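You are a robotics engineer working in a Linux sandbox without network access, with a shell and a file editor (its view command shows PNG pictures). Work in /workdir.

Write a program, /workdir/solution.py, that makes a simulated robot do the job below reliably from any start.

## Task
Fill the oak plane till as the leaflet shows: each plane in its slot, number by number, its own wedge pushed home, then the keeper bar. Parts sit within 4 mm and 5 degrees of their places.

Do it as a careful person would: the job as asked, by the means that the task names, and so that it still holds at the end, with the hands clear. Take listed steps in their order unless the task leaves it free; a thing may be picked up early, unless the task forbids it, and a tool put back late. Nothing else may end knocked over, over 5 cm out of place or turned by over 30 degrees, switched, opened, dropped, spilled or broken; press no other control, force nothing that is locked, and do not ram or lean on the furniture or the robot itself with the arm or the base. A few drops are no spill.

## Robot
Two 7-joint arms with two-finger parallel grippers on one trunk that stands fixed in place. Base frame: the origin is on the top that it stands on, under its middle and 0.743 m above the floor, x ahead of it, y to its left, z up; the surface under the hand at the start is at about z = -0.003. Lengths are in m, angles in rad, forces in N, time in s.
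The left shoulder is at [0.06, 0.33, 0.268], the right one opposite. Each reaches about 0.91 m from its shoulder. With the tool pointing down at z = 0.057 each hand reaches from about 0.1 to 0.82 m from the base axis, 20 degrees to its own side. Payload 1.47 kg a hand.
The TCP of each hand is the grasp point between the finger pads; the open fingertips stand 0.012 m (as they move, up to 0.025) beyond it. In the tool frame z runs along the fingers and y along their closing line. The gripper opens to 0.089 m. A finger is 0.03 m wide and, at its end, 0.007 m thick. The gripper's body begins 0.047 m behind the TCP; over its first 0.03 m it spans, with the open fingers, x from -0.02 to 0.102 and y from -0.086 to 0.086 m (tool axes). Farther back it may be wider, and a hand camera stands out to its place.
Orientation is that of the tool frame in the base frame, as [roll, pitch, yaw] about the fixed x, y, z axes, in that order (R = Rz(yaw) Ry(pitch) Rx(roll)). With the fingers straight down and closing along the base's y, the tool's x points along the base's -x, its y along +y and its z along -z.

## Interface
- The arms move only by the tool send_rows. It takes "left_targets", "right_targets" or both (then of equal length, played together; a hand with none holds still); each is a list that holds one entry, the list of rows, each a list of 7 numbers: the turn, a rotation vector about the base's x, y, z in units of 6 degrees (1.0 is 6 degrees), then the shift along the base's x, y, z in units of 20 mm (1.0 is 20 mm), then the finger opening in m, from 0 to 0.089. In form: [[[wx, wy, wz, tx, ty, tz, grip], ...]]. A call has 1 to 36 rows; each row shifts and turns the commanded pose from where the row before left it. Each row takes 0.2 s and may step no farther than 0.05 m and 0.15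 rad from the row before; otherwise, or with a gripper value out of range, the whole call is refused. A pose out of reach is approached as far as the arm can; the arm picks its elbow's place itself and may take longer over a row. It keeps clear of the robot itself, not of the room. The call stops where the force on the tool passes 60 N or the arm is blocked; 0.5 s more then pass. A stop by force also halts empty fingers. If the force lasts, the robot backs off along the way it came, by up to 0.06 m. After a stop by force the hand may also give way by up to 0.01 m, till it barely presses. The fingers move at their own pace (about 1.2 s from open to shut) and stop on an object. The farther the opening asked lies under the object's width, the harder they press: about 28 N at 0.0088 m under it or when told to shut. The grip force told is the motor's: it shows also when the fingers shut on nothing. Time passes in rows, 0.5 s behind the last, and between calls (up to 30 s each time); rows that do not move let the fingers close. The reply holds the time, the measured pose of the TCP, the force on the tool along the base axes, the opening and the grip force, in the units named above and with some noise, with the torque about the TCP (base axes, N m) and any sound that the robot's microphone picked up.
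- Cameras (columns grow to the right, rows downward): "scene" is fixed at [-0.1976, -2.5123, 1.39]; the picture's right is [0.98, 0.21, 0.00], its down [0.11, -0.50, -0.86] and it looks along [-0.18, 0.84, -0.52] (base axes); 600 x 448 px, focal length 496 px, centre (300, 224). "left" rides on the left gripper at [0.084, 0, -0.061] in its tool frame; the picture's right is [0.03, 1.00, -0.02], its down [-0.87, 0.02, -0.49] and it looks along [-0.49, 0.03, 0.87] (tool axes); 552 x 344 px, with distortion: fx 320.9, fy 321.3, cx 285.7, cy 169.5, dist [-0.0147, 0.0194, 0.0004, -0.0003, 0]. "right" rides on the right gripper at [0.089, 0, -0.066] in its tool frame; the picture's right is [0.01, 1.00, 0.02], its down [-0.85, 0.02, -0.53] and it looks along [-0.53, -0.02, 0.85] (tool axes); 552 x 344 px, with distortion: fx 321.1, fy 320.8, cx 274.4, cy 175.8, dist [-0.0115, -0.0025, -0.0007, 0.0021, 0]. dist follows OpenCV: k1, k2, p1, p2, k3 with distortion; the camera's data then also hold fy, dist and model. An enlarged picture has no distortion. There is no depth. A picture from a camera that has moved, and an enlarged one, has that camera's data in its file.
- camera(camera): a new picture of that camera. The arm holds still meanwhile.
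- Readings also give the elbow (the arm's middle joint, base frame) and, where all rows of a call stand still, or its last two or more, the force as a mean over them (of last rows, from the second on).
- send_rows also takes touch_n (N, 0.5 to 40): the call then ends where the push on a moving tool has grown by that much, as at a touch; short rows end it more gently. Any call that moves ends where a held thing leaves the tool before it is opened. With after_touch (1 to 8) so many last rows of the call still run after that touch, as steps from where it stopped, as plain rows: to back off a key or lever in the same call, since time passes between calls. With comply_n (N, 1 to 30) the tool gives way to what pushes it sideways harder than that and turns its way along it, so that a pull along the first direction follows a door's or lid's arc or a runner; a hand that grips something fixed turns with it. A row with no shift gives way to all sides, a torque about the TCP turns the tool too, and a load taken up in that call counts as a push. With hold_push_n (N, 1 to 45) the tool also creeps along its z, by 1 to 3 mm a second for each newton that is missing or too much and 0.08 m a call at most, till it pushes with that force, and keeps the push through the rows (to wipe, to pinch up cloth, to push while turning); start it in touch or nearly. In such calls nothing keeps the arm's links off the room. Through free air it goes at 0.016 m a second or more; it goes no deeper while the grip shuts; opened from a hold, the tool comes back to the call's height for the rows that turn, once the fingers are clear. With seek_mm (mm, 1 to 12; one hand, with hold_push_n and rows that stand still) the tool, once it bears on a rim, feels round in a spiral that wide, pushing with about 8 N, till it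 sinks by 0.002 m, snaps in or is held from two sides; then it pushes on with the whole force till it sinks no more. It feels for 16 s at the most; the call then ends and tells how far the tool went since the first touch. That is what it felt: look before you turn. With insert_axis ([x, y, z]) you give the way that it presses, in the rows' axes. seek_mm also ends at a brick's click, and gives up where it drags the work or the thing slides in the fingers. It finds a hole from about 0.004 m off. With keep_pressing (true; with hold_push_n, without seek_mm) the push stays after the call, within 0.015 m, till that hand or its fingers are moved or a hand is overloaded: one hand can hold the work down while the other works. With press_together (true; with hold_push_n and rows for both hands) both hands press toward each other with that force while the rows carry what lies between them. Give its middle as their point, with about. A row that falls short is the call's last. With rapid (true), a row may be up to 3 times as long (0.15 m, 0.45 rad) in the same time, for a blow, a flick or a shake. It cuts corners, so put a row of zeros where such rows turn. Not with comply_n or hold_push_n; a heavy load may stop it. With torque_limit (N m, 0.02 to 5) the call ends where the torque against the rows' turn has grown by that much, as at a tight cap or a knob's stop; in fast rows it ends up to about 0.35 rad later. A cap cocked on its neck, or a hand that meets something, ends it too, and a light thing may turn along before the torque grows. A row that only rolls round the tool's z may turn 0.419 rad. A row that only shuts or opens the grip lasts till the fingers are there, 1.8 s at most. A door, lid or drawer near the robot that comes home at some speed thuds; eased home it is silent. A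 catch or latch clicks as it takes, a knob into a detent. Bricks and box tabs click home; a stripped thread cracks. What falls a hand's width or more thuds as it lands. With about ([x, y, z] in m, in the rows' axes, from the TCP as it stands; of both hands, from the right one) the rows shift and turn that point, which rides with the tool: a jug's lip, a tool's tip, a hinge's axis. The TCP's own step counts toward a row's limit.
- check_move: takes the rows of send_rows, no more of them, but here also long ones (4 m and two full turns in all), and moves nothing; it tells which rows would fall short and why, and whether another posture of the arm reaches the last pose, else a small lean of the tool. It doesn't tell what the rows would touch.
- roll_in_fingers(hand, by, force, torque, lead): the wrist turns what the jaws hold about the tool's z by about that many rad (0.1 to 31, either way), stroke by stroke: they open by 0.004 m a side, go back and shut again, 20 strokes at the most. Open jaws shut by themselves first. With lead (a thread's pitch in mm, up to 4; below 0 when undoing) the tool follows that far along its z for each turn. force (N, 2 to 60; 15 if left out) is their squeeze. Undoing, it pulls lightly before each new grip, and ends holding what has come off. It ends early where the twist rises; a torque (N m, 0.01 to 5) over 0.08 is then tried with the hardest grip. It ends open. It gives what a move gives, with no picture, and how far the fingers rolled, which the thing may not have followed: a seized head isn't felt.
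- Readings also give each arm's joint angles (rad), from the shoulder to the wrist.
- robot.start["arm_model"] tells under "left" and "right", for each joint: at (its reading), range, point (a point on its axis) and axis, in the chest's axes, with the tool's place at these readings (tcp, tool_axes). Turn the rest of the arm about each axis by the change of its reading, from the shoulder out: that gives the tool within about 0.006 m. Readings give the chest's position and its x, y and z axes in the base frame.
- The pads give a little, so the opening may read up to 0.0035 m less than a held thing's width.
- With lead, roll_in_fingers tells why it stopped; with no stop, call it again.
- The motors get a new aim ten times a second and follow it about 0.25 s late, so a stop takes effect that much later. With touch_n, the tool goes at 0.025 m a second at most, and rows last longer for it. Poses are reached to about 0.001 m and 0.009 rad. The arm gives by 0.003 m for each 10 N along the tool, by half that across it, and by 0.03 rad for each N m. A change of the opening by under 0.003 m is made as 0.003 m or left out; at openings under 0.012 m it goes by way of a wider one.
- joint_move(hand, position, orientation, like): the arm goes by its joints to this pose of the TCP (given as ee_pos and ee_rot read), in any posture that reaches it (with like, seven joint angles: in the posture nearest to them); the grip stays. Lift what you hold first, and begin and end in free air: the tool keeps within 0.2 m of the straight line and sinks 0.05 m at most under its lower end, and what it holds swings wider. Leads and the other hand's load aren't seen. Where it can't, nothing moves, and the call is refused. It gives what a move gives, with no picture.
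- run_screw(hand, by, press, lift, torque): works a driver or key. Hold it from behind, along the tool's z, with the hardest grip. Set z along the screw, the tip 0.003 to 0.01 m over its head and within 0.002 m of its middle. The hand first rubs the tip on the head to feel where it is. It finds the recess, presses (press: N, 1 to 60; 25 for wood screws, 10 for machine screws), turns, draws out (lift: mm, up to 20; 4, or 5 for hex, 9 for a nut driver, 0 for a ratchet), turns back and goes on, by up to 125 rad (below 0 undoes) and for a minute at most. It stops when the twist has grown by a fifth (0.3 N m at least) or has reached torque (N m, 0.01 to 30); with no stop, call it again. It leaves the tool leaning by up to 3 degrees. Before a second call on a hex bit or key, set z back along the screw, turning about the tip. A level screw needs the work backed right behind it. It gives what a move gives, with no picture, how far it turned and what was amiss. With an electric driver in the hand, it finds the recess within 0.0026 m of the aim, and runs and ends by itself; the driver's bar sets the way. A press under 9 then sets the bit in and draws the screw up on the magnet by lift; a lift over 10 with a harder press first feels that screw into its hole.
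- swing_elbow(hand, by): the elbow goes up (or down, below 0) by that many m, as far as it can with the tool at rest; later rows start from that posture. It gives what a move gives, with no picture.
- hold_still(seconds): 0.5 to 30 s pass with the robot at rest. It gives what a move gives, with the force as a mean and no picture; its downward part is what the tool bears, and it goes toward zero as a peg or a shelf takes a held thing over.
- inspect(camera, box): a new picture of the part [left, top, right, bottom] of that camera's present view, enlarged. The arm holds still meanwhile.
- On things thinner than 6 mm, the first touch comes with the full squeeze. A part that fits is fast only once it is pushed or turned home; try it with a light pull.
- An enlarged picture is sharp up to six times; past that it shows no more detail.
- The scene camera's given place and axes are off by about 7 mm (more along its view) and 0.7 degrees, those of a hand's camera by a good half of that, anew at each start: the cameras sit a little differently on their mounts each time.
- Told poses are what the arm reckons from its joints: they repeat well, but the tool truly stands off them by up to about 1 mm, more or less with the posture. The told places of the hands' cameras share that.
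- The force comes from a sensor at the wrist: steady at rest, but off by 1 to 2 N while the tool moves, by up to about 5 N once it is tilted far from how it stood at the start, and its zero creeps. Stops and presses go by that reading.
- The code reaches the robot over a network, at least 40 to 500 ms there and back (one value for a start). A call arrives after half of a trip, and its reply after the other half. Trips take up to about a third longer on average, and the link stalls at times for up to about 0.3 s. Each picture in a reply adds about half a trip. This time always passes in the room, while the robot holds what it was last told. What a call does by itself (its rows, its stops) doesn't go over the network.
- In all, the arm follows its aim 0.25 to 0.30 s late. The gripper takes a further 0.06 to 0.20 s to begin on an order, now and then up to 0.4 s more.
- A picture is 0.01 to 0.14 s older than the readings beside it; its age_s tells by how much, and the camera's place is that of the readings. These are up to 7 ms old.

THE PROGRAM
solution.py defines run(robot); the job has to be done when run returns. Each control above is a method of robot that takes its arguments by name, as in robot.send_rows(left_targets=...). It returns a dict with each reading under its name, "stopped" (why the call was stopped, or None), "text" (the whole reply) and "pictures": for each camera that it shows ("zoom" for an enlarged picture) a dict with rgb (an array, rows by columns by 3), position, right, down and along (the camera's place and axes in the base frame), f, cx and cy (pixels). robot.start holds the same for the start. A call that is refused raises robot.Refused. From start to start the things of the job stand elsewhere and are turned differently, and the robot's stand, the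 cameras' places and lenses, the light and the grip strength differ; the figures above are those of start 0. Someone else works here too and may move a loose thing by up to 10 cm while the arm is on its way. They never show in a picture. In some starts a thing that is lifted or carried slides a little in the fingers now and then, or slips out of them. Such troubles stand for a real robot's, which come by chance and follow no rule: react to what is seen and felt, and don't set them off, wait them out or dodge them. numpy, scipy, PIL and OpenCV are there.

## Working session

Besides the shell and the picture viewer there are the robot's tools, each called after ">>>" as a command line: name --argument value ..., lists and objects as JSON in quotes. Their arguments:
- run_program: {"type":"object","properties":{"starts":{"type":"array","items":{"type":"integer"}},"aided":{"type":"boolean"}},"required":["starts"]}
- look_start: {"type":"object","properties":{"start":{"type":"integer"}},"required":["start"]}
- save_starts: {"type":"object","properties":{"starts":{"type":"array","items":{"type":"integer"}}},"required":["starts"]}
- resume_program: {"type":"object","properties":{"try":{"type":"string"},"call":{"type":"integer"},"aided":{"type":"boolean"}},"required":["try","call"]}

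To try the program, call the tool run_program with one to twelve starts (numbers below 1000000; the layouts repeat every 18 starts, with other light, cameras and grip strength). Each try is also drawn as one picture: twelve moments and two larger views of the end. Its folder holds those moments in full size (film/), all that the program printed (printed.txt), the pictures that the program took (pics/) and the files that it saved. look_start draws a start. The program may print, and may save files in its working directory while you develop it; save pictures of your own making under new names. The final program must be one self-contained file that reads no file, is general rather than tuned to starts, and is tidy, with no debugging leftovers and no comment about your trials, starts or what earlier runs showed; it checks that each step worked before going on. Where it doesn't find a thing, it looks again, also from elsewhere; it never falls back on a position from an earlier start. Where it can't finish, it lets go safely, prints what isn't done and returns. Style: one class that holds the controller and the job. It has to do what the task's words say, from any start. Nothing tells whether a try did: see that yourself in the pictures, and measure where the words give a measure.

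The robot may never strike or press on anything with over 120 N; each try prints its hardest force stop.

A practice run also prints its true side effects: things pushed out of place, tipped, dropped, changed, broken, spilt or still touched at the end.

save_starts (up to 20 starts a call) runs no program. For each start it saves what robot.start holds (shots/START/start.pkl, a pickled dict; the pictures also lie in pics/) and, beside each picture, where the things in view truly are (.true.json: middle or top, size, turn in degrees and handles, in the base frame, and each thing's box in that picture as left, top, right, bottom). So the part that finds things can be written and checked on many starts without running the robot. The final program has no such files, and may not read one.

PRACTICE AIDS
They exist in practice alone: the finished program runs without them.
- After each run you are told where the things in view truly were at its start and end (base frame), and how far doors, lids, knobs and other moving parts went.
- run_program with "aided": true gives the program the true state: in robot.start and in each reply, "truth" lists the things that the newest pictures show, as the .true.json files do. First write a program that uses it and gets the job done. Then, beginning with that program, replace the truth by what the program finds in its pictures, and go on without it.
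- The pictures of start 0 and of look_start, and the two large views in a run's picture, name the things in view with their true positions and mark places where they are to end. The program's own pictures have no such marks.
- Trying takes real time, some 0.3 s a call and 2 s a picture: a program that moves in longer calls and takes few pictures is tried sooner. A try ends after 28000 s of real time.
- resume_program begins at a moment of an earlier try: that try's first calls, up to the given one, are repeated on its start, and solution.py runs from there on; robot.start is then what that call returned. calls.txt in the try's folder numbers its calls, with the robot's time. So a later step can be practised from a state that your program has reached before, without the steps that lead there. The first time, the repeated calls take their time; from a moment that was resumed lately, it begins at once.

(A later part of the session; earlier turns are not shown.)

```bash
cd /workdir && cat src/a*.py src/b*.py
```

```text
"""Fills the oak plane till: the five planes, their wedges, then the keeper bar.

Things are found by fitting edge models of them to the pictures of the hand cameras. Poses are
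4 x 4 matrices in the base frame. The drawings are in mm at nominal size; their common scale,
the height of the top and the errors of the cameras are measured anew at each start.
"""
import itertools
from contextlib import suppress
from functools import partial
from types import SimpleNamespace as Record

import cv2
import numpy as np
from scipy.spatial.transform import Rotation

MM = 0.001
DEG = np.pi / 180
HANDS = ("left", "right")
UP = np.array([0.0, 0.0, 1.0])
DOWN = np.diag([-1.0, 1.0, -1.0])
WIDE_OPEN = 0.089
MAST = (-0.06, 0.0)
REACH = 0.85
CEILING = 0.3
LEAST_ELBOW_BEND = 0.95
HOVER = 0.022
GIVE = 0.00025
WALL_MARGIN = 0.005
UPPER_ARM_SPHERES = 4
HAND_SPHERES = 7
ATTEMPTS = 8

# The share of a thing's edges that a picture has to show, and the score that counts as a find.
SEEN = {"plane": 0.5, "wedge": 0.5, "keeper": 0.5, "till": 0.4}
SURE = 0.65
FOUND = 0.72

# From where the free hand watches a part go in: distance, yaw from straight across, and tilt.
VIEWS = {"plane": (0.3, 0, 45), "wedge": (0.28, 15, 50), "keeper": (0.36, 35, 45)}

# How little a grip is liked: by its place along the part (mm), its lean (degrees) and its depth (mm).
GRIPS = {"plane": ({along: abs(along) / 20 for along in range(-60, 61, 12)},
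                   {lean: abs(lean) / 10 for lean in range(-30, 31, 15)}, {24: 0, 18: 0.7, 13: 2.5}),
         "wedge": ({4: 0, 22: 2}, {lean: abs(lean - 50) / 10 for lean in range(-40, 51, 10)}, {13: 0}),
         "blade": ({40: 0, 55: 0.5, 70: 1.5}, {lean: abs(lean) / 20 for lean in range(-45, 31, 15)}, {13: 0, 8: 2}),
         "keeper": ({along: abs(along) / 12 for along in range(-80, 81, 20)},
                    {lean: abs(lean) / 8 for lean in range(-30, 31, 15)}, {18: 0, 9: 2})}

# Planes: x runs from the heel, which bears the number, to the toe; z = 0 is the sole.
COLOURS = ("black", "orange", "cream", "red", "brown")
PLANE_WIDTHS = (20, 25, 30, 35, 40)
PLANE_HEIGHT = 68
MORTISE = (-24.0, -8.8)
BED_MOUTH = -22.0
BED_ANGLE = 55 * DEG

# Wedges: x runs from the middle of the head to the tip; z = 0 is the edge that lies on the bed.
WEDGE_WIDTHS = (8, 9.5, 11, 12.5, 14)
WEDGE_REACH = 108
HEAD_RADIUS = 11
HOME_DEPTH = 62.3
GROOVE_FLOOR = 8
REST_TOP = 14

# Till: x runs from the numbered rail to the pins, y to the left; z = 0 is its foot.
SLOT_X = 3.2
SLOT_Y = (108.0, 64.0, 15.0, -39.0, -98.0)
SLOT_FLOOR = 20
TILL_RIM = 42
POST_TOP = 88.7
PIN = (71.2, 128.8, 112)
KEEPER_HEIGHT = 14
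FALLEN = (0, GROOVE_FLOOR, REST_TOP, TILL_RIM, SLOT_FLOOR + PLANE_HEIGHT)

# Colours against the green mat, as logarithms (red / green, green / blue, brightness), and their spread.
TINTS = {"black": ((0.21, -0.11, -0.7), (0.05, 0.08, 0.42)), "orange": ((0.55, 0.26, 0.05), (0.08, 0.17, 0.4)),
         "cream": ((0.24, 0.0, 0.55), (0.05, 0.07, 0.35)), "red": ((0.8, -0.02, -0.1), (0.11, 0.18, 0.3)),
         "brown": ((0.38, 0.01, -0.12), (0.06, 0.1, 0.3)), "oak": ((0.32, 0.08, 0.3), (0.05, 0.08, 0.3)),
         "paper": ((0.16, -0.22, 0.7), (0.06, 0.1, 0.3)), "mat": ((0, 0, 0), (0.05, 0.08, 0.4))}


# ---------------------------------------------------------------- geometry

def turn(vector):
    return cv2.Rodrigues(np.asarray(vector, float))[0]


def turn_of(matrix):
    return cv2.Rodrigues(matrix[:3, :3])[0].ravel()


def frame(position=(0, 0, 0), rotation=np.eye(3)):
    pose = np.eye(4)
    pose[:3, :3] = rotation
    pose[:3, 3] = position
    return pose


def level(position, yaw):
    return frame(position, turn(yaw * UP))


def moved(pose, shift):
    return frame(pose[:3, 3] + shift, pose[:3, :3])


def raised(pose, height):
    return moved(pose, max(height - pose[2, 3], 0) * UP)


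def close(first, second, millimetres, degrees):
    difference = inverse(first) @ second
    return norm(difference[:3, 3]) < millimetres * MM and norm(turn_of(difference)) < degrees * DEG


def inverse(pose):
    return np.linalg.inv(pose)


def apply(pose, points):
    return np.asarray(points) @ pose[:3, :3].T + pose[:3, 3]


def heading(pose):
    return np.arctan2(pose[1, 0], pose[0, 0])


def wrap(angle):
    return (angle + np.pi) % (2 * np.pi) - np.pi


def norm(vectors):
    return np.linalg.norm(vectors, axis=-1)


def nudge(change):
    """A pose from three shifts and a rotation vector."""
    return frame(change[:3], turn(change[3:6]))


def pointing(yaw, lean=0.0):
    """The tool's orientation: its camera trails along yaw, and its fingers lean ahead by lean."""
    return turn(yaw * UP) @ turn([0, -lean, 0]) @ DOWN


def lean_and_yaw(pose):
    """Splits the tool's orientation into a lean from straight down (rotation vector) and a yaw."""
    axis = np.cross(-UP, pose[:3, 2])
    lean = axis / max(norm(axis), 1e-9) * np.arctan2(norm(axis), -pose[2, 2])
    return lean, heading(turn(-lean) @ pose[:3, :3] @ DOWN)


def between(start, goal, step, angle=0.14, long_way=False, bow=0.0, eased=False):
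    """Tool poses along a line, ends included; it may bow out along x, and turn the long way round."""
    (lean, yaw), (last_lean, last_yaw) = lean_and_yaw(start), lean_and_yaw(goal)
    shift, tip, spin = (goal - start)[:3, 3], last_lean - lean, wrap(last_yaw - yaw)
    spin -= long_way * 2 * np.pi * np.sign(spin)
    count = max(norm(abs(shift) + [np.pi * abs(bow), 0, 0]) / step, (norm(tip) + abs(spin)) / angle, 0.5)
    shares = np.linspace(0, 1, int(np.ceil(count)) + 1)
    if eased:
        shares = np.r_[0, np.cumsum(np.convolve(np.diff(shares), np.ones(3) / 3))]
    return np.array([frame(start[:3, 3] + t * shift + [bow * np.sin(np.pi * t), 0, 0],
                           turn(lean + t * tip) @ pointing(yaw + t * spin)) for t in shares])


def way_out(tool):
    """The most upward direction in which the fingers slide off what lies between them."""
    way = UP - tool[2, 1] * tool[:3, 1]
    return way / norm(way)


def as_spheres(points):
    return np.c_[points, np.zeros(len(points))]


def other_hand(hand):
    return HANDS[1 - HANDS.index(hand)]


def carried(poses, spheres):
    """Where spheres that ride with the tool are at each of its poses."""
    centres = spheres[:, :3] @ poses[:, :3, :3].transpose(0, 2, 1) + poses[:, None, :3, 3]
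    return np.dstack([centres, np.tile(spheres[:, 3], (len(poses), 1))])


# ---------------------------------------------------------------- shapes

def rectangle(left, right, low, high):
    return [(left, low), (right, low), (right, high), (left, high)]


def arc(x, y, radius, first, last, count):
    angles = np.linspace(first, last, count) * DEG
    return [(x + radius * np.cos(a), y + radius * np.sin(a)) for a in angles]


def prism(outline, axis, low, high):
    """A convex, anticlockwise outline drawn out along an axis.

    Gives its edges (two ends and the normals of the two faces) and its bounding planes.
    """
    corners = np.insert(np.array(outline, float), axis, 0, axis=1)
    sides = np.roll(outline, -1, axis=0) - np.array(outline)
    normals = np.insert(sides[:, ::-1] * [1, -1] / norm(sides)[:, None], axis, 0, axis=1)
    along = np.eye(3)[axis]
    low, high = sorted((low, high))
    edges = []
    for i, (a, b) in enumerate(zip(corners, np.roll(corners, -1, axis=0))):
        edges.append([a + low * along, b + low * along, normals[i], -along])
        edges.append([a + high * along, b + high * along, normals[i], along])
        edges.append([a + low * along, a + high * along, normals[i], normals[i - 1]])
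    planes = np.vstack([np.c_[normals, (normals * corners).sum(1)], [*along, high], [*-along, -low]])
    return np.array(edges), planes


def box(x, y, z):
    return prism(rectangle(*sorted(x), *sorted(y)), 2, *z)


def marking(outline, axis, height):
    """The rim of a hole in the face that lies at that height along the axis."""
    corners = np.insert(np.array(outline, float), axis, height, axis=1)
    normal = np.eye(3)[axis] * np.sign(height)
    return np.array([[a, b, normal, normal / 2] for a, b in zip(corners, np.roll(corners, -1, axis=0))])


def make_shape(prisms, markings=(), scale=1.0, step=10):
    """Joins prisms into a shape in metres: long lines, short edges, convex solids and points inside."""
    lines = np.concatenate([edges for edges, _ in prisms] + list(markings))
    pieces = []
    for a, b, first, second in lines:
        cuts = np.linspace(a, b, int(np.ceil(norm(b - a) / step)) + 1)
        pieces += [[p, q, first, second] for p, q in zip(cuts, cuts[1:])]
    edges = np.array(pieces)
    for _, planes in prisms:
        for out, back in ((2, 3), (3, 2)):
            beside = edges[:, :2].mean(1) + 0.3 * edges[:, out] - 0.05 * edges[:, back]
            edges = edges[(beside @ planes[:, :3].T > planes[:, 3]).any(1)]
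    edges[:, :2] *= scale * MM
    lines[:, :2] *= scale * MM
    points = edges[:, :2].mean(1)
    low, high = lines[:, 0].min(0), lines[:, 0].max(0)
    solids = [planes * [1, 1, 1, scale * MM] for _, planes in prisms]
    inside = low + (high - low) * (np.arange(1, 200)[:, None] * [0.8192, 0.6710, 0.5497] % 1)
    return Record(edges=edges, lines=lines, points=points, middle=(low + high) / 2, size=high - low,
                  solids=solids, core=inside[clearance(inside, solids) < -1.5 * MM][:24])


def till_shape(scale):
    rim, floor, neck = TILL_RIM, SLOT_FLOOR, TILL_RIM - 4
    front, back, side = SLOT_X - 96.4, SLOT_X + 96.4, 138
    prisms = [box((-114.3, 114.3), (-side, side), (0, floor)),
              prism([(-114.3, floor), (front, floor), (front, neck), (front - 2.5, rim), (-114.3, rim)],
                    1, -side, side),
              prism([(back, floor), (114.3, floor), (114.3, rim), (back + 2.5, rim), (back, neck)],
                    1, -side, side)]
    slots = [(y - width / 2 - 0.8, y + width / 2 + 0.8) for y, width in zip(SLOT_Y, PLANE_WIDTHS)]
    for right, left in zip([s[1] for s in slots] + [-side], [side] + [s[0] for s in slots]):
        outline = [(right, floor), (left, floor)]
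        outline += [(left, rim)] if left == side else [(left, neck), (left - 2.5, rim)]
        outline += [(right, rim)] if right == -side else [(right + 2.5, rim), (right, neck)]
        prisms.append(prism(outline, 0, front, back))
    for sign in (1, -1):
        prisms.append(box((PIN[0] - 12, PIN[0] + 12), (sign * 121.8, sign * 136.3), (rim, POST_TOP)))
        prisms.append(prism(arc(PIN[0], sign * PIN[1], 4, 0, 336, 15), 2, POST_TOP, PIN[2] - 2.5))
    floors = [marking(rectangle(front, back, *slot), 2, floor) for slot in slots]
    return make_shape(prisms, floors, scale, step=20)


def plane_shape(index, scale):
    half, slit, top = PLANE_WIDTHS[index] / 2, WEDGE_WIDTHS[index] / 2 + 0.55, PLANE_HEIGHT
    outline = [(-95, 0), (95, 0)] + arc(87, top - 8, 8, 0, 90, 5) + arc(-81, top - 14, 14, 90, 180, 5)
    holes = [marking(rectangle(*MORTISE, -slit, slit), 2, top)]
    holes += [marking(arc(20, 23, 10, 0, 315, 8), 1, y) for y in (half, -half)]
    return make_shape([prism(outline, 1, -half, half)], holes, scale, step=14)


def wedge_shape(index, scale):
    half = WEDGE_WIDTHS[index] / 2
    outlines = ([(25.3, 0), (WEDGE_REACH, 0), (WEDGE_REACH, 1.9), (25.3, 16.4)], rectangle(0, 25.3, 0, 11.4),
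                arc(0, HEAD_RADIUS, HEAD_RADIUS, -90, 247.5, 16))
    return make_shape([prism(outline, 1, -half, half) for outline in outlines], scale=scale)


def keeper_shape(scale):
    outline = (arc(139, 8, 4, 0, 90, 5) + arc(-139, 8, 4, 90, 180, 5)
               + arc(-139, -8, 4, 180, 270, 5) + arc(139, -8, 4, 270, 360, 5))
    holes = [marking(arc(x, 0, 4.8, 0, 330, 12), 2, z)
             for x in (PIN[1], -PIN[1]) for z in (KEEPER_HEIGHT, -0.01)]
    return make_shape([prism(outline, 2, 0, KEEPER_HEIGHT)], holes, scale, step=16)


def leaflet_shape(_scale):
    """The leaflet on its stand, which has one size; x runs from its lower edge to the back."""
    return make_shape([prism([(0, 0), (193, 0), (135, 265)], 1, -210, 210)], step=30)


def fingertip(opening):
    """How far the fingertips stand beyond the TCP: the fingers swing on links."""
    return np.sqrt(0.055 ** 2 - (opening / 2 - 0.009) ** 2) - 0.030


def finger_shape(opening):
    """The front ends of the fingers in the tool frame: a pad on a plate, either side."""
    tip, gap = fingertip(opening) / MM, opening / MM / 2
    prisms = []
    for half, end, radius, inner, outer in ((15, tip - 1, 2.5, 0.1, 1.4), (16, tip, 3, 1.4, 7.1)):
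        outline = ([(-half, tip - 20), (half, tip - 20)] + arc(half - radius, end - radius, radius, 0, 90, 5)
                   + arc(radius - half, end - radius, radius, 90, 180, 5))
        prisms += [prism(outline, 1, sign * (gap + inner), sign * (gap + outer)) for sign in (1, -1)]
    shape = make_shape(prisms, step=4.1)
    shape.edges = shape.edges[shape.points[:, 2] > (tip - 19) * MM]
    return shape


def finger_boxes(opening):
    """Boxes that cover the fingers in a picture."""
    tip, gap = fingertip(opening), opening / 2
    return [box((-0.017, 0.018), (sign * (gap - 0.0005), sign * (gap + thick)), (-0.07, end))
            for sign in (1, -1) for thick, end in ((0.009, tip + 0.001), (0.016, tip - 0.010), (0.04, tip - 0.04))]


def finger_solids(opening):
    return [planes for _, planes in finger_boxes(opening)]


def hand_spheres(opening, camera):
    """Spheres (x, y, z, radius) in the tool frame that stand for the fingers, gripper and camera."""
    tip, gap = fingertip(opening), opening / 2
    half = [(x, y, tip - depth, 0) for depth in np.arange(0, 0.051, 0.005)
            for x in np.linspace(-1, 1, 5) * (0.016 if depth else 0.014) for y in (gap, gap + 0.007 + 0.5 * depth)]
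    half += [(0, gap + 0.024, tip - 0.061, 0.02), (0, gap / 2 + 0.035, -0.075, 0.024), (0, 0.02, -0.1, 0.04)]
    middle = [(0, 0, -0.135, 0.042), (0, 0, -0.17, 0.044), (0, 0, -0.205, 0.047), (0, 0, -0.24, 0.052),
              (-0.045, 0, -0.1, 0.026), (*apply(camera, [0, 0, -0.008]), 0.02), (0.07, 0, -0.1, 0.018)]
    return np.vstack([half, np.array(half) * [1, -1, 1, 1], middle])


def arm_spheres(poses, places, radii=(0.055, 0.055, 0.055)):
    """Coarse spheres along an upper arm, forearm, wrist and hand, for each of the arm's postures."""
    links = ((1, 2, UPPER_ARM_SPHERES), (3, 5, 7), (5, 6, 2))
    arm = [np.insert(np.linspace(places[:, a], places[:, b], count, axis=1), 3, radius, axis=2)
           for (a, b, count), radius in zip(links, radii)]
    hand = np.array([(0, 0, -0.24, 0.05), (0, 0, -0.17, 0.045), (0, 0, -0.11, 0.05), (0.085, 0, -0.075, 0.025),
                     (0, 0.04, -0.055, 0.03), (0, -0.04, -0.055, 0.03), (0, 0, -0.01, 0.025)])
    return np.hstack(arm + [carried(poses, hand)])


def clearance(points, solids):
    """How far each point lies outside the solids, or a little less; below zero inside."""
    return np.min([(points @ s[:, :3].T - s[:, 3]).max(-1) for s in solids], axis=0)


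def hidden(points, eye, solids):
    """Which points have one of the solids between them and the eye."""
    blocked = np.zeros(len(points), bool)
    for planes in solids:
        near = points @ planes[:, :3].T - planes[:, 3] + 0.2 * MM
        far = eye @ planes[:, :3].T - planes[:, 3] + 0.2 * MM
        crossing = near / (near - far - 1e-12)
        enters = np.where(near > far, crossing, 0).max(1).clip(0, None)
        blocked |= enters < np.where(near <= far, crossing, 1).min(1).clip(None, 1)
    return blocked


# ---------------------------------------------------------------- pictures

def told_pose(picture):
    axes = np.array([picture["right"], picture["down"], picture["along"]]).T
    return frame(picture["position"], Rotation.from_matrix(axes).as_matrix())


def make_view(picture, **details):
    """A picture freed of distortion and grain, with its camera's data."""
    focal = np.array([picture["f"], picture.get("fy", picture["f"])], np.float32)
    centre = np.array([picture["cx"], picture["cy"]], np.float32) - 0.5
    image = np.asarray(picture["rgb"], np.float32)
    if "dist" in picture:
        lens = np.array([[focal[0], 0, centre[0]], [0, focal[1], centre[1]], [0, 0, 1]], float)
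        maps = cv2.initUndistortRectifyMap(lens, np.array(picture["dist"]), None, lens, image.shape[1::-1], cv2.CV_32FC1)
        image = cv2.remap(image, *maps, cv2.INTER_CUBIC, borderMode=cv2.BORDER_REPLICATE).clip(0, 255)
    return Record(image=cv2.GaussianBlur(image, (0, 0), 0.7), focal=focal, centre=centre,
                  told=told_pose(picture), **details)


def project(view, points):
    """Pixels of points that are given in the camera's frame."""
    return points[..., :2] / np.maximum(points[..., 2:], 1e-3) * view.focal + view.centre


def in_picture(view, pixels):
    return ((pixels > 3) & (pixels < np.array(view.image.shape[1::-1]) - 4)).all(-1)


def sample(image, pixels):
    grid = pixels.reshape(-1, pixels.shape[-2], 2).astype(np.float32)
    values = cv2.remap(image, grid, None, cv2.INTER_LINEAR, borderMode=cv2.BORDER_REPLICATE)
    return values.reshape(pixels.shape[:-1] + image.shape[2:])


def greenness(colours):
    return np.log(colours + 10) @ [-0.5, 1, -0.5]


def unobstructed(view, points, screens):
    """Which points of the camera's frame are seen; screens are solids with their poses there."""
    seen = in_picture(view, project(view, points))
    for solids, pose in screens:
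        back = inverse(pose)
        seen[seen] = ~hidden(apply(back, points[seen]), back[:3, 3], solids)
    return seen


def facing(edges, eye):
    """Which edges show from the eye: creases on the near side, rounded faces at their outline."""
    sides = np.einsum("ij,ikj->ik", eye - edges[:, :2].mean(1), edges[:, 2:]) > 0
    rounded = (edges[:, 2] * edges[:, 3]).sum(1) > 0.9
    return np.where(rounded, sides[:, 0] ^ sides[:, 1], sides.any(1))


def visible_edges(view, shape, pose, screens):
    """The ends of the short edges that are seen of a shape at that pose in the camera's frame."""
    eye = inverse(pose)[:3, 3]
    ends = shape.edges[facing(shape.edges, eye), :2]
    pixels = project(view, apply(pose, ends))
    ends = ends[in_picture(view, pixels).all(1) & (norm(pixels[:, 1] - pixels[:, 0]) > 0.7)]
    ends = ends[~hidden(ends.mean(1), eye, shape.solids)]
    return ends[unobstructed(view, apply(pose, ends.reshape(-1, 3)), screens).reshape(-1, 2).all(1)]


def firmness(contrast):
    """From a relative change of colour per pixel to a belief in an edge, 0 to 1."""
    return contrast ** 2 / (contrast ** 2 + 0.035 ** 2)


def scan(view, pixels, reach):
    """Looks for edges of the picture across each short edge, up to reach pixels either way.

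    Edges of a rare direction, such as the ends of a long part, get more weight.
    """
    run = pixels[:, 1] - pixels[:, 0]
    normals = run[:, ::-1] * [-1, 1] / norm(run)[:, None]
    steps = np.arange(-np.ceil(reach) - 2, np.ceil(reach) + 3)
    along = np.linspace(0.1, 0.9, 7)[:, None, None]
    grid = pixels[:, :1, None] + run[:, None, None] * along + normals[:, None, None] * steps[:, None]
    profile = sample(view.image, grid).mean(1)
    slope = norm(profile[:, 2:] - profile[:, :-2]) / 2
    before, here, after = slope[:, :-2], slope[:, 1:-1], slope[:, 2:]
    peak = (here > before) & (here >= after)
    offsets = steps[2:-2] + peak * 0.5 * (before - after) / np.minimum(before - 2 * here + after, -1e-6)
    weights = np.minimum(norm(run), 6) / 6
    directions = normals.T * weights @ normals / weights.sum() + 0.1 * np.eye(2)
    return Record(normals=normals, offsets=offsets, lengths=norm(run),
                  weights=weights * 0.7 * (normals @ inverse(directions) * normals).sum(1),
                  belief=peak * firmness(here / (profile[:, 2:-2].mean(2) + 25)))


def best_shift(scans, slopes, random):
    """A random search for the change of parameters that lays most edges on edges of the pictures."""
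    count = slopes[0].shape[1]
    tries = np.zeros((1, count))
    for width in (1.2, 0.4, 0.15):
        tries = np.repeat(tries, 600 // len(tries), axis=0)
        tries[1:] += width * random.standard_normal((len(tries) - 1, count))
        score, total = np.zeros(len(tries)), 0.0
        for found, slope in zip(scans, slopes):
            size = found.belief.shape[1]
            blur = max(0.8, 0.25 * width * np.median(norm(slope)))
            table = cv2.GaussianBlur(found.belief, (0, 1), blur) * blur * 2.5
            columns = np.rint(tries @ slope.T + size // 2).astype(int).clip(0, size - 1)
            score += np.minimum(table, 1)[np.arange(len(slope)), columns] @ found.weights
            total += found.weights.sum()
        tries = tries[np.argsort(0.002 * (tries ** 2).sum(1) - score / total)[:12]]
    return tries[0]


def align(place, spread, reaches, searches=0):
    """Finds the parameters that lay shapes on their pictures.

    place(parameters) lists (view, shape, pose in the camera's frame, screens); spread is how far
    each parameter is expected to be off. Random searches come first, then one robust
    least-squares step for each reach, the distance in mm within which an edge is looked for.
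    """
    spread = np.asarray(spread, float)
    basis = np.diag(spread)[spread > 0]
    state = np.zeros(len(basis))
    random = np.random.default_rng(0)
    for reach in [None] * searches + list(reaches):
        nudged = [place(state @ basis + 1e-3 * row) for row in basis]
        scans, slopes, rows = [], [], []
        for k, (view, shape, pose, screens) in enumerate(place(state @ basis)):
            ends = visible_edges(view, shape, pose, screens)
            if len(ends) < 3:
                continue
            points = apply(pose, ends)
            pixels = project(view, points)
            motion = np.stack([project(view, apply(n[k][2], ends)).mean(1) - pixels.mean(1) for n in nudged], 1) * 1e3
            if reach is None:
                span = min(3 * np.sqrt((motion ** 2).sum((1, 2))).mean() + 2, 150)
            else:
                span = max(1.6, reach * MM * view.focal[0] / points[..., 2].mean())
            found = scan(view, pixels, span)
            scans.append(found)
            slopes.append((motion * found.normals[:, None]).sum(2))
            nearest = np.arange(len(ends)), (found.belief * np.exp(-(found.offsets / span) ** 2)).argmax(1)
            weights = found.belief[nearest] * np.minimum(found.lengths, 12) / 12
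            rows.append(np.c_[found.offsets[nearest], weights, np.full(len(ends), span / 2)])
        if not scans:
            break
        if reach is None:
            state += best_shift(scans, slopes, random)
            continue
        slope, (offsets, weights, tolerance) = np.vstack(slopes), np.vstack(rows).T
        step = np.zeros_like(state)
        for _ in range(5):
            weighted = slope.T * weights / (1 + ((slope @ step - offsets) / tolerance) ** 2) ** 2
            step = np.linalg.solve(weighted @ slope + np.eye(len(state)), weighted @ offsets - state)
        state += step
    return state @ basis


def support(placed, tolerance=1.0):
    """The share of the visible edges that the pictures show within tolerance mm, and their amount."""
    found_weight, total = 0.0, 0.0
    for view, shape, pose, screens in placed:
        points = apply(pose, visible_edges(view, shape, pose, screens))
        if len(points):
            span = max(1.0, tolerance * MM * view.focal[0] / points[..., 2].mean())
            found = scan(view, project(view, points), 2 * span)
            found_weight += (found.belief * np.exp(-0.5 * (found.offsets / span) ** 2)).max(1) @ found.weights
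            total += found.weights.sum()
    return found_weight / (total + 3), total


def prepare_search(view):
    """Adds the picture's straight lines, its edges in eight directions and its likeness to each colour."""
    tone = np.log(view.image + 20)
    red, green, blue = cv2.split(tone)
    segments = [np.zeros((0, 2, 2))]
    for channel in (130 * (tone.mean(2) - 3.7), 128 + 300 * (red - green), 128 + 250 * (green - blue)):
        lines = cv2.createLineSegmentDetector(quant=1.0).detect(channel.clip(0, 255).astype(np.uint8))[0]
        if lines is not None:
            segments.append(lines.reshape(-1, 2, 2))
    view.segments = np.concatenate(segments)
    smooth = cv2.GaussianBlur(view.image, (0, 0), 0.8)
    shade = 8 * (smooth.mean(2, keepdims=True) + 25)
    across, down = (cv2.Sobel(smooth, cv2.CV_32F, *order) / shade for order in ((1, 0), (0, 1)))
    slopes = [norm(np.cos(a) * across + np.sin(a) * down) for a in np.arange(8, dtype=np.float32) * np.pi / 8]
    view.edge_maps = np.array([cv2.dilate(firmness((slopes[k - 4] - slopes[k]).clip(0, None)), np.ones((3, 3)))
                               for k in range(8)])
    tint = np.log(view.image + 5) @ np.array([[1, -1, 0], [0, 1, -1], [1 / 3] * 3], np.float32).T
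    green = greenness(view.image)
    tint -= np.median(tint[green >= min(0.6 * np.percentile(green, 97), green.max())], axis=0)
    view.likeness = {colour: np.exp(-(tint - np.float32(middle)) ** 2 @ np.float32(spread) ** -2 / 8)
                     for colour, (middle, spread) in TINTS.items()}
    return view


def rays_of_lines(view, camera):
    """The directions, in the base frame, to both ends of the picture's straight lines."""
    rays = np.dstack([(view.segments - view.centre) / view.focal, np.ones((len(view.segments), 2))])
    rays = rays @ camera[:3, :3].T
    return rays[(rays[..., 2] < -0.3).all(1)]


def poses_on_lines(view, camera, shape, rest, step):
    """Poses, resting like rest, in which a long edge of the shape lies on a line of the picture."""
    rays, eye, places = rays_of_lines(view, camera), camera[:3, 3], [np.zeros((0, 3))]
    lengths = norm(shape.lines[:, 1] - shape.lines[:, 0])
    for line in shape.lines[lengths > 0.8 * lengths.max()]:
        ends, normals = apply(rest, line[:2]), line[2:] @ rest[:3, :3].T
        length = norm((ends[1] - ends[0])[:2])
        for pair in (rays, rays[:, ::-1]):
            hits = eye[:2] + pair[..., :2] * ((ends[:, 2] - eye[2]) / pair[..., 2])[..., None]
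            hits = hits @ [1, 1j]
            seen = abs(hits[:, 1] - hits[:, 0])
            way = (hits[:, 1] - hits[:, 0]) / seen
            spin = way * length / ((ends[1] - ends[0]) @ [1, 1j, 0])
            toward = (eye @ [1, 1j, 0] - hits.mean(1)) / spin
            toward = np.c_[toward.real, toward.imag, np.full(len(toward), eye[2] - ends[0, 2])]
            keep = (seen > 0.3 * length) & (seen < 1.7 * length) & (toward @ normals.T > 0).any(1)
            slides = np.arange(-0.4 * length, 0.4 * length, step)
            origin = (hits.mean(1) - spin * (ends.mean(0) @ [1, 1j, 0]))[:, None] + way[:, None] * slides
            keep = keep[:, None] & (abs(slides) < abs(length - seen)[:, None] / 2 + 2 * step)
            places.append(np.c_[origin[keep].real, origin[keep].imag, np.angle(spin)[keep.nonzero()[0]]])
    places = np.vstack(places)
    places = places[np.unique(np.rint(places / (step / 2, step / 2, 0.02)) @ [1e7, 1e3, 1], return_index=True)[1]]
    poses = np.tile(np.eye(4), (len(places), 1, 1))
    poses[:, 0, 0] = poses[:, 1, 1] = np.cos(places[:, 2])
    poses[:, 1, 0], poses[:, 0, 1] = np.sin(places[:, 2]), -np.sin(places[:, 2])
    poses[:, :2, 3] = places[:, :2]
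    return poses @ rest


def pixels_at(view, poses, points):
    """The pixels of a shape's points for each of many poses in the camera's frame."""
    poses, points = poses.astype(np.float32), points.astype(np.float32)
    return project(view, points @ poses[:, :3, :3].transpose(0, 2, 1) + poses[:, None, :3, 3])


def cells(view, pixels):
    column, row = np.moveaxis((pixels + 0.5).clip(0, np.array(view.image.shape[1::-1], np.float32) - 1), -1, 0)
    return row.astype(int), column.astype(int)


def tint_votes(view, poses, thing):
    """For each pose how many points of the thing show in its colour, and how many are in view."""
    cell = cells(view, pixels_at(view, poses, thing.shape.core))
    return np.array([(view.likeness[thing.colour][cell] * view.free[cell]).sum(1), view.free[cell].sum(1)])


def edge_votes(view, poses, thing):
    """For each pose how many edges of the thing show in the picture, and how many should."""
    edges = thing.shape.edges[(thing.shape.edges[:, 2] * thing.shape.edges[:, 3]).sum(1) < 0.9]
    edges = edges[np.random.default_rng(0).permutation(len(edges))[:120]]
    first, second = (pixels_at(view, poses, edges[:, k]) for k in (0, 1))
    run, cell = second - first, cells(view, (first + second) / 2)
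    direction = np.rint(np.arctan2(run[..., 1], run[..., 0]) * 8 / np.pi).astype(int) % 8
    eyes = inverse(poses)[:, :3, 3]
    front = [eyes @ edges[:, k].T > (edges[:, 0] * edges[:, k]).sum(1) for k in (2, 3)]
    weights = (front[0] | front[1]) * view.free[cell] * np.minimum(np.hypot(run[..., 0], run[..., 1]), 6) / 6
    return np.array([(view.edge_maps[(direction, *cell)] * weights).sum(1), weights.sum(1)])
```

```bash
cd /workdir && cat src/c*.py src/d*.py
```

```text
# ---------------------------------------------------------------- the robot and its job

class TillFiller:
    """Controls both arms and does the job. A step that fails raises RuntimeError and is tried anew."""

    def __init__(self, robot):
        self.robot = robot
        self.readings = robot.start
        self.chest = np.array(robot.start["chest position"])
        self.arms = {hand: Record(**{key: np.array(value) for key, value in robot.start["arm_model"][hand].items()})
                     for hand in HANDS}
        self.mounts = {hand: inverse(self.tool(hand)) @ told_pose(robot.start["pictures"][hand]) for hand in HANDS}
        self.camera_errors = {hand: np.eye(4) for hand in HANDS}
        self.openings = {hand: WIDE_OPEN for hand in HANDS}
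        self.aims = {hand: self.tool(hand) for hand in HANDS}
        self.held = {hand: None for hand in HANDS}
        self.parked = {hand: False for hand in HANDS}
        self.shunned = {hand: [] for hand in HANDS}
        self.top, self.walls = -0.003, []
        self.first_views, self.finger_views, self.overviews = [], [], []
        self.till = self.new_thing("oak", "till", till_shape)
        self.leaflet = self.new_thing("paper", "leaflet", leaflet_shape)
        self.planes = [self.new_thing(colour, "plane", plane_shape, i) for i, colour in enumerate(COLOURS)]
        self.wedges = [self.new_thing(colour, "wedge", wedge_shape, i) for i, colour in enumerate(COLOURS)]
        self.keeper = self.new_thing("oak", "keeper", keeper_shape)
        self.parts = self.planes + self.wedges + [self.keeper]
        self.things = self.parts + [self.till, self.leaflet]
        self.set_scale(1.0)

    @staticmethod
    def new_thing(colour, kind, drawing, index=None):
        return Record(name=f"{colour} {kind}", kind=kind, index=index, colour=colour,
                      draw=drawing if index is None else partial(drawing, index),
                      pose=None, near=None, in_hand=None, done=False)

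    def set_scale(self, scale):
        self.scale, self.unit = scale, scale * MM
        for thing in self.things:
            thing.shape = thing.draw(scale)

    # ------------------------------------------------------------ readings and kinematics

    def tool(self, hand):
        rotation = Rotation.from_euler("xyz", self.readings[f"{hand}_ee_rot"])
        return frame(self.readings[f"{hand}_ee_pos"], rotation.as_matrix())

    def joints(self, hand):
        return np.array(self.readings[f"{hand}_joint angles"])

    def force(self, hand):
        return np.array(self.readings[f"{hand}_contact_force"])

    def gap(self, hand):
        return self.readings[f"{hand}_gripper_width"]

    def chain(self, hand, joints):
        """The tool's pose, and a point on each joint's axis and its direction."""
        arm, pose, points, axes = self.arms[hand], frame(self.chest), [], []
        for point, axis, angle in zip(arm.point, arm.axis, joints - arm.at):
            points.append(apply(pose, point))
            axes.append(pose[:3, :3] @ axis)
            rotation = turn(axis * angle)
            pose = pose @ frame(point - rotation @ point, rotation)
        return pose @ frame(arm.tcp, arm.tool_axes.T), np.array(points), np.array(axes)

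    def track(self, hand, joints, poses, moving=np.ones(7)):
        """The joint angles with which the arm would follow the poses, or None."""
        angles = []
        for goal in poses:
            for _ in range(8):
                pose, points, axes = self.chain(hand, joints)
                error = np.r_[goal[:3, 3] - pose[:3, 3], 0.3 * turn_of(goal[:3, :3] @ pose[:3, :3].T)]
                if norm(error) < 0.3 * MM:
                    break
                jacobian = np.vstack([np.cross(axes, pose[:3, 3] - points).T, 0.3 * axes.T]) * moving
                joints = joints + jacobian.T @ np.linalg.solve(jacobian @ jacobian.T + 1e-4 * np.eye(6), error)
            else:
                return None
            angles.append(joints)
        return np.array(angles)

    def posture(self, hand, goal):
        """The joint angles that reach a pose with the elbow up, or None."""
        arm = self.arms[hand]
        wrist = apply(goal, [0, 0, -0.25]) - arm.point[0]
        joints = np.array([np.sign(arm.axis[0, 2]) * np.arctan2(wrist[1], wrist[0]), 0, 0, 2, 0, np.pi - 2, 0])
        spin = lean_and_yaw(goal)[1] - lean_and_yaw(self.chain(hand, joints)[0])[1]
        joints[6] = -np.sign(arm.axis[6] @ arm.tool_axes[2]) * spin
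        way = between(self.chain(hand, joints)[0], goal, 0.15, angle=0.5)
        angles = self.track(hand, joints, way, moving=np.arange(7) != 2)
        return None if angles is None else wrap(angles[-1])

    # ------------------------------------------------------------ planning

    def body(self, hand, opening, load=None, in_hand=None):
        """Spheres in the tool frame for a hand and what it carries."""
        spheres = hand_spheres(opening, self.mounts[hand])
        if load is None:
            return spheres
        return np.vstack([spheres, as_spheres(apply(in_hand, load.shape.points))])

    def present_body(self, hand):
        load = self.held[hand]
        return self.body(hand, max(self.gap(hand), self.openings[hand]), load, load and load.in_hand)

    def room(self, spheres, ignored=()):
        """How far each sphere in the base frame is from the top, the walls and the things, up to 0.1 m."""
        centres, radii = spheres[..., :3], spheres[..., 3]
        free = np.minimum(0.1, centres[..., 2] - radii - self.top + 3 * MM)
        for wall in self.walls:
            free = np.minimum(free, centres @ wall[:3] - wall[3] - radii - WALL_MARGIN)
        for thing in self.things:
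            if thing.pose is None or any(thing is other for other in ignored):
                continue
            local = apply(inverse(self.pose_of(thing)), centres)
            distance = norm((abs(local - thing.shape.middle) - thing.shape.size / 2).clip(0, None))
            near = distance - radii < 0.03
            distance[near] = clearance(local[near], thing.shape.solids)
            free = np.minimum(free, distance - radii)
        return free

    def own_room(self, hand, poses, places, body, other_joints):
        """How far the forearm, the hand and its load stay from the robot's columns, mast and other arm."""
        other = other_hand(hand)
        fixed = [(*self.arms[side].point[0, :2], z, 0.068) for side in HANDS for z in np.arange(0, 0.3, 0.04)]
        fixed += [(*MAST, z, 0.06) for z in np.arange(0, 0.8, 0.05)]
        other_pose, other_places, _ = self.chain(other, self.joints(other) if other_joints is None else other_joints)
        spheres = np.vstack([fixed, arm_spheres(other_pose[None], other_places[None], (0.125, 0.075, 0.06))[0]])
        coarse = body[(body[:, 3] > 0) | (np.arange(len(body)) % 7 == 0)]
        moving = np.hstack([arm_spheres(poses, places)[:, UPPER_ARM_SPHERES:], carried(poses, coarse)])[:, :, None]
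        return (norm(moving[..., :3] - spheres[:, :3]) - moving[..., 3] - spheres[:, 3]).min((1, 2))

    def leg(self, hand, angles, body, ignored, curve=None, other_joints=None):
        """A stretch of a move through these joint angles with the room it has; None if the arm can't."""
        if angles is None:
            return None
        poses, places, _ = map(np.array, zip(*(self.chain(hand, joints) for joints in angles)))
        limits = self.arms[hand].range
        slack = np.minimum(angles - limits[:, 0], limits[:, 1] - angles).min(1)
        apart = self.own_room(hand, poses, places, body, other_joints)
        if slack[-1] < 0.04 or slack.min() < 0 or apart.min() < (min(0, apart[0] - MM) if len(apart) > 1 else 0):
            return None
        if any(close(pose, poses[-1], 15, 8) for pose in self.shunned[hand]):
            return None
        ignored = [*ignored, self.held[hand]]
        room = np.minimum(self.room(carried(poses, body), ignored).min(1),
                          self.room(arm_spheres(poses, places)[:, :-HAND_SPHERES], ignored).min(1))
        return Record(goal=poses[-1], joints=angles[-1], room=room, curve=curve)

    def stance(self, hand, pose, body, ignored=(), other_joints=None):
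        """The arm holding its tool at a pose, as a leg; None if it can't do so without touching anything."""
        joints = self.posture(hand, pose)
        if joints is None or joints[3] < LEAST_ELBOW_BEND:
            return None
        leg = self.leg(hand, joints[None], body, ignored, other_joints=other_joints)
        return leg if leg and leg.room[0] > 0 else None

    def line(self, hand, joints, goal, body, ignored=(), **curve):
        """A leg on which the tool follows a line to the goal."""
        angles = self.track(hand, joints, between(self.chain(hand, joints)[0], goal, 0.015, **curve))
        return self.leg(hand, angles, body, ignored, curve)

    def swing(self, hand, joints, last, body, ignored):
        """A leg on which the joints turn evenly to the last angles."""
        count = int(abs((last - joints) * [4, 4, 3, 4, 2, 2, 1]).max() / 0.15) + 2
        return self.leg(hand, np.linspace(joints, last, count), body, ignored)

    def crossings(self, hand, joints, goal, body, ignored):
        """Ways across to the goal, each a list of legs: by the joints with an empty hand, else level."""
        last = self.posture(hand, goal)
        if last is None:
            return
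        if not self.held[hand]:
            yield [self.swing(hand, joints, last, body, ignored)]
        for bow, long_way in itertools.product((0, -0.07, -0.14, 0.07), (False, True)):
            yield [self.line(hand, joints, goal, body, ignored, bow=bow, long_way=long_way)]
        hub = self.posture(hand, frame([0.33, 0.6 * self.arms[hand].point[0, 1], goal[2, 3]], pointing(np.pi)))
        stops = [joints, np.r_[hub[:6], joints[6]], np.r_[hub[:6], last[6]], last]
        yield [self.swing(hand, a, b, body, ignored) for a, b in zip(stops, stops[1:])]

    def route(self, hand, goal, body, ignored=()):
        """Legs that lead up, across and down to the goal without touching anything, or None."""
        start, there = self.tool(hand), self.stance(hand, goal, body, ignored)
        if not there or there.room[0] < 2 * MM:
            return None
        lowest = min((body[:, :3] @ pose[2, :3] - body[:, 3]).min() for pose in (start, goal))
        height = max(start[2, 3], self.top + 0.1 - lowest if norm((goal - start)[:2, 3]) > 0.05 else 0)
        heights = np.unique(np.minimum(height + np.array([0, 0.025, 0.05, 0.08, 0.12, 0.18]), CEILING))
        for cramped, height in itertools.product((False, True), heights):
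            rise = self.line(hand, self.joints(hand), raised(start, height), body, ignored)
            if not rise or rise.room.min() < min(0.012, rise.room[0] - MM):
                continue
            for legs in filter(all, self.crossings(hand, rise.joints, raised(goal, height), body, ignored)):
                wanted = min(0.02, legs[0].room[0] - MM, legs[-1].room[-1] - MM)
                if wanted < 0.02 and not cramped:
                    break
                if min(leg.room.min() for leg in legs) >= wanted:
                    descent = self.line(hand, legs[-1].joints, goal, body, ignored)
                    if descent and descent.room.min() >= min(0.012, there.room[0] - MM):
                        return [rise, *legs, descent]
        return None

    # ------------------------------------------------------------ moving

    def rows(self, hand, poses):
        poses = [self.aims[hand], *poses]
        return [np.r_[turn_of(b[:3, :3] @ a[:3, :3].T) / (6 * DEG), (b - a)[:3, 3] / 0.02, self.openings[hand]].tolist()
                for a, b in zip(poses, poses[1:])]

    def note(self, hand, reply, aim):
        """Keeps the readings, and the commanded pose, which the arm meets only to about a millimetre."""
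        self.readings = reply
        miss = inverse(aim) @ self.tool(hand)
        shift, spin = (error * max(0.2, 1 - play / (norm(error) + 1e-9))
                       for error, play in ((miss[:3, 3], 1.2 * MM), (turn_of(miss), 0.01)))
        self.aims[hand] = self.tool(hand) if reply["stopped"] else aim @ frame(shift, turn(spin))
        self.parked[hand] = False
        load = self.held[hand]
        if load and (self.gap(hand) < 3 * MM or "left the tool" in (reply["stopped"] or "")):
            self.forget(load)
            self.held[hand] = None
            raise RuntimeError(f"the {load.name} slipped out of the {hand} hand")
        return reply["stopped"]

    def send(self, hand, poses, **options):
        """Moves the tool through the poses, a row each. Tells why it was stopped, if it was."""
        for part in np.array_split(poses, -(-len(poses) // 36)):
            reply = self.robot.send_rows(**{f"{hand}_targets": [self.rows(hand, part)]}, **options)
            if self.note(hand, reply, part[-1]):
                break
        return self.readings["stopped"]

    def glide(self, hand, goal, step=0.012, **options):
        """A straight move. Tells why it was stopped, if it was."""
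        return self.send(hand, between(self.aims[hand], goal, step)[1:], **options)

    def move(self, hand, goal):
        """A straight move through free air."""
        if self.glide(hand, goal) or not close(self.tool(hand), goal, 6, 3):
            raise RuntimeError(f"the {hand} arm didn't get there: {self.readings['stopped'] or 'it fell short'}")

    def swing_to(self, hand, leg):
        with suppress(self.robot.Refused):
            reply = self.robot.joint_move(
                hand=hand, position=leg.goal[:3, 3].tolist(), like=leg.joints.tolist(),
                orientation=Rotation.from_matrix(leg.goal[:3, :3]).as_euler("xyz").tolist())
            return self.note(hand, reply, leg.goal)
        return None

    def follow(self, hand, legs):
        """Goes along the legs and tells whether the arm got there. A goal that it declines is shunned."""
        for leg in legs:
            if close(self.aims[hand], leg.goal, 2, 1) and abs(leg.joints - self.joints(hand)).max() < 0.2:
                continue
            if leg.curve is None:
                stopped = self.swing_to(hand, leg)
            else:
                step = 0.04 if leg.room.min() > 0.015 else 0.015
                stopped = self.send(hand, between(self.aims[hand], leg.goal, step, eased=True, **leg.curve)[1:])
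            if stopped or not close(self.tool(hand), leg.goal, 6, 3):
                self.shunned[hand].append(leg.goal)
                if stopped:
                    raise RuntimeError(f"the {hand} arm didn't get there: {stopped}")
                return False
        return True

    def go(self, hand, goal):
        """Goes to a pose if it can be reached freely, and tells whether it was."""
        legs = self.route(hand, goal, self.present_body(hand))
        return legs is not None and self.follow(hand, legs)

    def travel(self, hand, goals):
        """Goes to the first of these poses that can be reached freely."""
        if not any(self.go(hand, goal) for goal in goals):
            raise RuntimeError(f"the {hand} arm has no free way")

    def set_fingers(self, hand, opening):
        if self.openings[hand] != opening:
            self.openings[hand] = float(np.clip(opening, 0, WIDE_OPEN))
            self.send(hand, [self.aims[hand]])

    def park(self, hand):
        """Takes a hand up and out of the way."""
        if not self.parked[hand]:
            side = self.arms[hand].point[0, 1]
            self.travel(hand, [frame([0.27, side * out, 0.48], pointing(-np.sign(side) * 100 * DEG))
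                               for out in (1.5, 1.3, 1.1, 0.9)])
            self.parked[hand] = True

    # ------------------------------------------------------------ measuring

    def eye(self, hand):
        return self.tool(hand) @ self.mounts[hand] @ self.camera_errors[hand]

    def camera_of(self, view):
        return view.told @ self.camera_errors[view.hand]

    def shoot(self, hand, around=None, margin=0.012):
        """A picture from a hand's camera, enlarged to the points around, if any are given."""
        if around is None:
            picture = self.robot.camera(camera=hand)["pictures"][hand]
        else:
            lens = self.robot.start["pictures"][hand]
            size = np.array(lens["rgb"].shape[1::-1])
            points = apply(inverse(self.eye(hand)), around)
            low, high = (((points[:, :2] + side) / points[:, 2:].clip(0.01) * lens["f"] + (lens["cx"], lens["cy"]))
                         for side in (-margin, margin))
            low = low.min(0).clip(0, size - 60)
            frame_box = np.r_[low, high.max(0).clip(low + 60, size)].astype(int).tolist()
            picture = self.robot.inspect(camera=hand, box=frame_box)["pictures"]["zoom"]
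        return self.view_of(hand, picture)

    def view_of(self, hand, picture):
        tool = told_pose(picture) @ inverse(self.mounts[hand])
        other = other_hand(hand)
        return make_view(picture, hand=hand, fingers=[(tool, self.gap(hand)), (self.tool(other), self.gap(other))])

    def vantage(self, hand, point, distance, yaw, tilt):
        """The tool pose from which the camera sees a point, tilted from straight down along yaw."""
        mount = self.mounts[hand]
        rotation = pointing(yaw, tilt + 5 * DEG - np.arctan2(-mount[0, 2], mount[2, 2]))
        return frame(point - distance * pointing(yaw, tilt)[:, 2] - rotation @ mount[:3, 3], rotation)

    def aim_camera(self, hand, point, distance, yaw, tilt):
        """Aims an empty hand's camera at a point, about from that distance and these angles (degrees)."""
        ways = itertools.product((0, 0.06, 0.12), (0, 20, -20, 40, -40, 65, -65, 90, -90, 180), (0, -12, 12, -25, 25))
        ways = sorted(ways, key=lambda way: way[0] / 0.05 + min(abs(way[1]) / 20, 3.5) + abs(way[2]) / 10)
        self.travel(hand, (self.vantage(hand, point, distance + farther, (yaw + aside) * DEG, (tilt + lower) * DEG)
                           for farther, aside, lower in ways))
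        self.set_fingers(hand, WIDE_OPEN)

    def look_at(self, hand, point, distance, yaw, tilt):
        self.park(other_hand(hand))
        self.aim_camera(hand, point, distance, yaw, tilt)

    def nearest_hand(self, point):
        return "left" if point[1] > 0.11 else "right"

    def pose_of(self, thing):
        """A thing's pose, be it at rest or in a hand."""
        for hand in HANDS:
            if self.held[hand] is thing:
                return self.tool(hand) @ thing.in_hand
        return thing.pose

    def middle_of(self, thing):
        return apply(self.pose_of(thing), thing.shape.middle)

    def outline_of(self, thing):
        return apply(self.pose_of(thing), thing.shape.points)

    def forget(self, thing):
        """Drops a pose that no longer holds, and keeps only where to begin looking."""
        if thing is self.till or thing.done:
            self.till.near = self.middle_of(self.till)
        elif thing.pose is not None:
            thing.near, thing.pose = self.middle_of(thing), None

    def move_till(self, pose):
        """Takes a new pose of the till, along with all that sits in it."""
        change = pose @ inverse(self.till.pose)
        for thing in self.things:
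            if thing.done or thing is self.till:
                thing.pose = change @ thing.pose

    def screens(self, view, target=None):
        """The solids that may hide the target in a view, with their poses in the camera's frame."""
        to_camera = inverse(self.camera_of(view))
        screens = [(finger_solids(opening), to_camera @ tool) for tool, opening in view.fingers]
        for thing in self.things:
            if thing is not target and thing.pose is not None:
                pose = to_camera @ self.pose_of(thing)
                if in_picture(view, project(view, apply(pose, thing.shape.points))).any():
                    screens.append((thing.shape.solids, pose))
        return screens

    def fit(self, thing, guess, views, spread, pivot=None, searches=1, reaches=(4, 2.5, 1.5, 1)):
        """Fits a thing's pose to views, the till's along with the planes that sit in it.

        The spread (mm, degrees) is in the axes of the pivot.
        """
        pivot = frame(apply(guess, thing.shape.middle)) if pivot is None else pivot
        members = [(thing, guess)] + [(plane, guess @ inverse(thing.pose) @ plane.pose)
                                      for plane in self.planes if plane.done and thing is self.till]
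        setups = [(view, member.shape, inverse(self.camera_of(view)) @ pivot, inverse(pivot) @ pose,
                   self.screens(view, member)) for view in views for member, pose in members]

        def place(change):
            motion = nudge(change)
            return [(view, shape, seen @ motion @ local, screens) for view, shape, seen, local, screens in setups]

        change = align(place, np.array(spread) * np.repeat([MM, DEG], 3), reaches, searches)
        share, amount = support(place(change))
        return Record(pose=pivot @ nudge(change) @ inverse(pivot) @ guess, share=share, amount=amount)

    def measure(self, thing, views, spread):
        """Takes a resting thing's pose anew from views, which have to show it about where it was."""
        found = self.fit(thing, thing.pose, views, spread, level(self.middle_of(thing), heading(thing.pose)))
        if found.share < SEEN[thing.kind]:
            self.forget(thing)
            raise RuntimeError(f"the {thing.name} isn't where it was")
        if thing is self.till:
            self.move_till(found.pose)
        thing.pose = found.pose

    def register(self, view, thing):
        """Corrects a view's camera so that it shows a thing exactly where that is taken to be."""
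        found = self.fit(thing, thing.pose, [view], (0.8, 0.8, 0.5, 0.1, 0.1, 0.2), searches=0, reaches=(2, 1.2, 0.7))
        view.told = thing.pose @ inverse(found.pose) @ view.told

    def measure_in_hand(self, hand, views):
        """Finds how a part sits in the fingers, between which it may slide and pitch."""
        part, tool, best = self.held[hand], self.tool(hand), None
        for play, pitch in ((2, 0), (6, 0), (12, 0), (12, 25), (12, -25)):
            guess = tool @ frame(rotation=turn([0, pitch * DEG, 0])) @ part.in_hand
            found = self.fit(part, guess, views, (play, 0.8, play, 0.3, play, 0.3), tool, 1 + play // 4, (2, 1.2, 0.7))
            if best is None or found.share > best.share + 0.03:
                best = found
            if best.share > SURE and play > 2:
                break
        if best.share < SEEN[part.kind]:
            raise RuntimeError(f"the {part.name} has shifted too far in the fingers")
        part.in_hand = inverse(tool) @ best.pose

    def calibrate_on_fingers(self, hand):
        """Finds where a camera truly sits from pictures of the fingertips, and returns these."""
        half = self.gap(hand) / 2
        views = [self.shoot(hand, apply(self.tool(hand), [[0.008, y, 0.002]]), 0.028) for y in (half, -half)]
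        fingers = finger_shape(self.gap(hand))

        def place(start, shift=0):
            return [(view, fingers, inverse(self.mounts[hand] @ frame(start + shift)), []) for view in views]

        starts = np.array(list(itertools.product((-6, 0, 6), (-6, 0, 6), (-18, -9, 0, 9, 18)))) * MM
        shifts = [start + align(partial(place, start), [0.003] * 3, (2, 1, 0.6, 0.4), searches=1) for start in starts]
        self.camera_errors[hand] = frame(max(shifts, key=lambda shift: support(place(shift), 0.3)[0]))
        return views

    def calibrate_on_till(self, finger_views, till_views):
        """Finds the cameras' errors, the common scale and the height of the top, all at once."""
        fingers = finger_shape(self.gap("left"))
        screens = [self.screens(view, self.till) for view in till_views]

        def unpack(change):
            errors, tills = {}, {}
            for hand, own in zip(HANDS, change[2:].reshape(2, 10)):
                errors[hand] = self.camera_errors[hand] @ nudge(own)
                tills[hand] = self.till.pose @ level(own[6:9] + change[0] * UP, own[9])
            return errors, tills, 1 + change[1]

        def place(change):
            errors, tills, growth = unpack(change)
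            placed = [(view, fingers, inverse(self.mounts[view.hand] @ errors[view.hand]), []) for view in finger_views]
            for view, hiding in zip(till_views, screens):
                pose = inverse(view.told @ errors[view.hand]) @ tills[view.hand] @ np.diag([growth] * 3 + [1])
                placed.append((view, self.till.shape, pose, hiding))
            return placed

        spread = [0.005, 0.03] + 2 * ([0.001] * 3 + [0.005] * 3 + [0.003, 0.003, 0.0001, 0.01])
        change = align(place, spread, (6, 4, 3, 2, 1.5, 1))
        self.camera_errors, tills, growth = unpack(change)
        self.top += change[0]
        self.till.pose = tills["left"]
        self.set_scale(self.scale * growth)
        return support(place(change)[len(finger_views):])[0]
```

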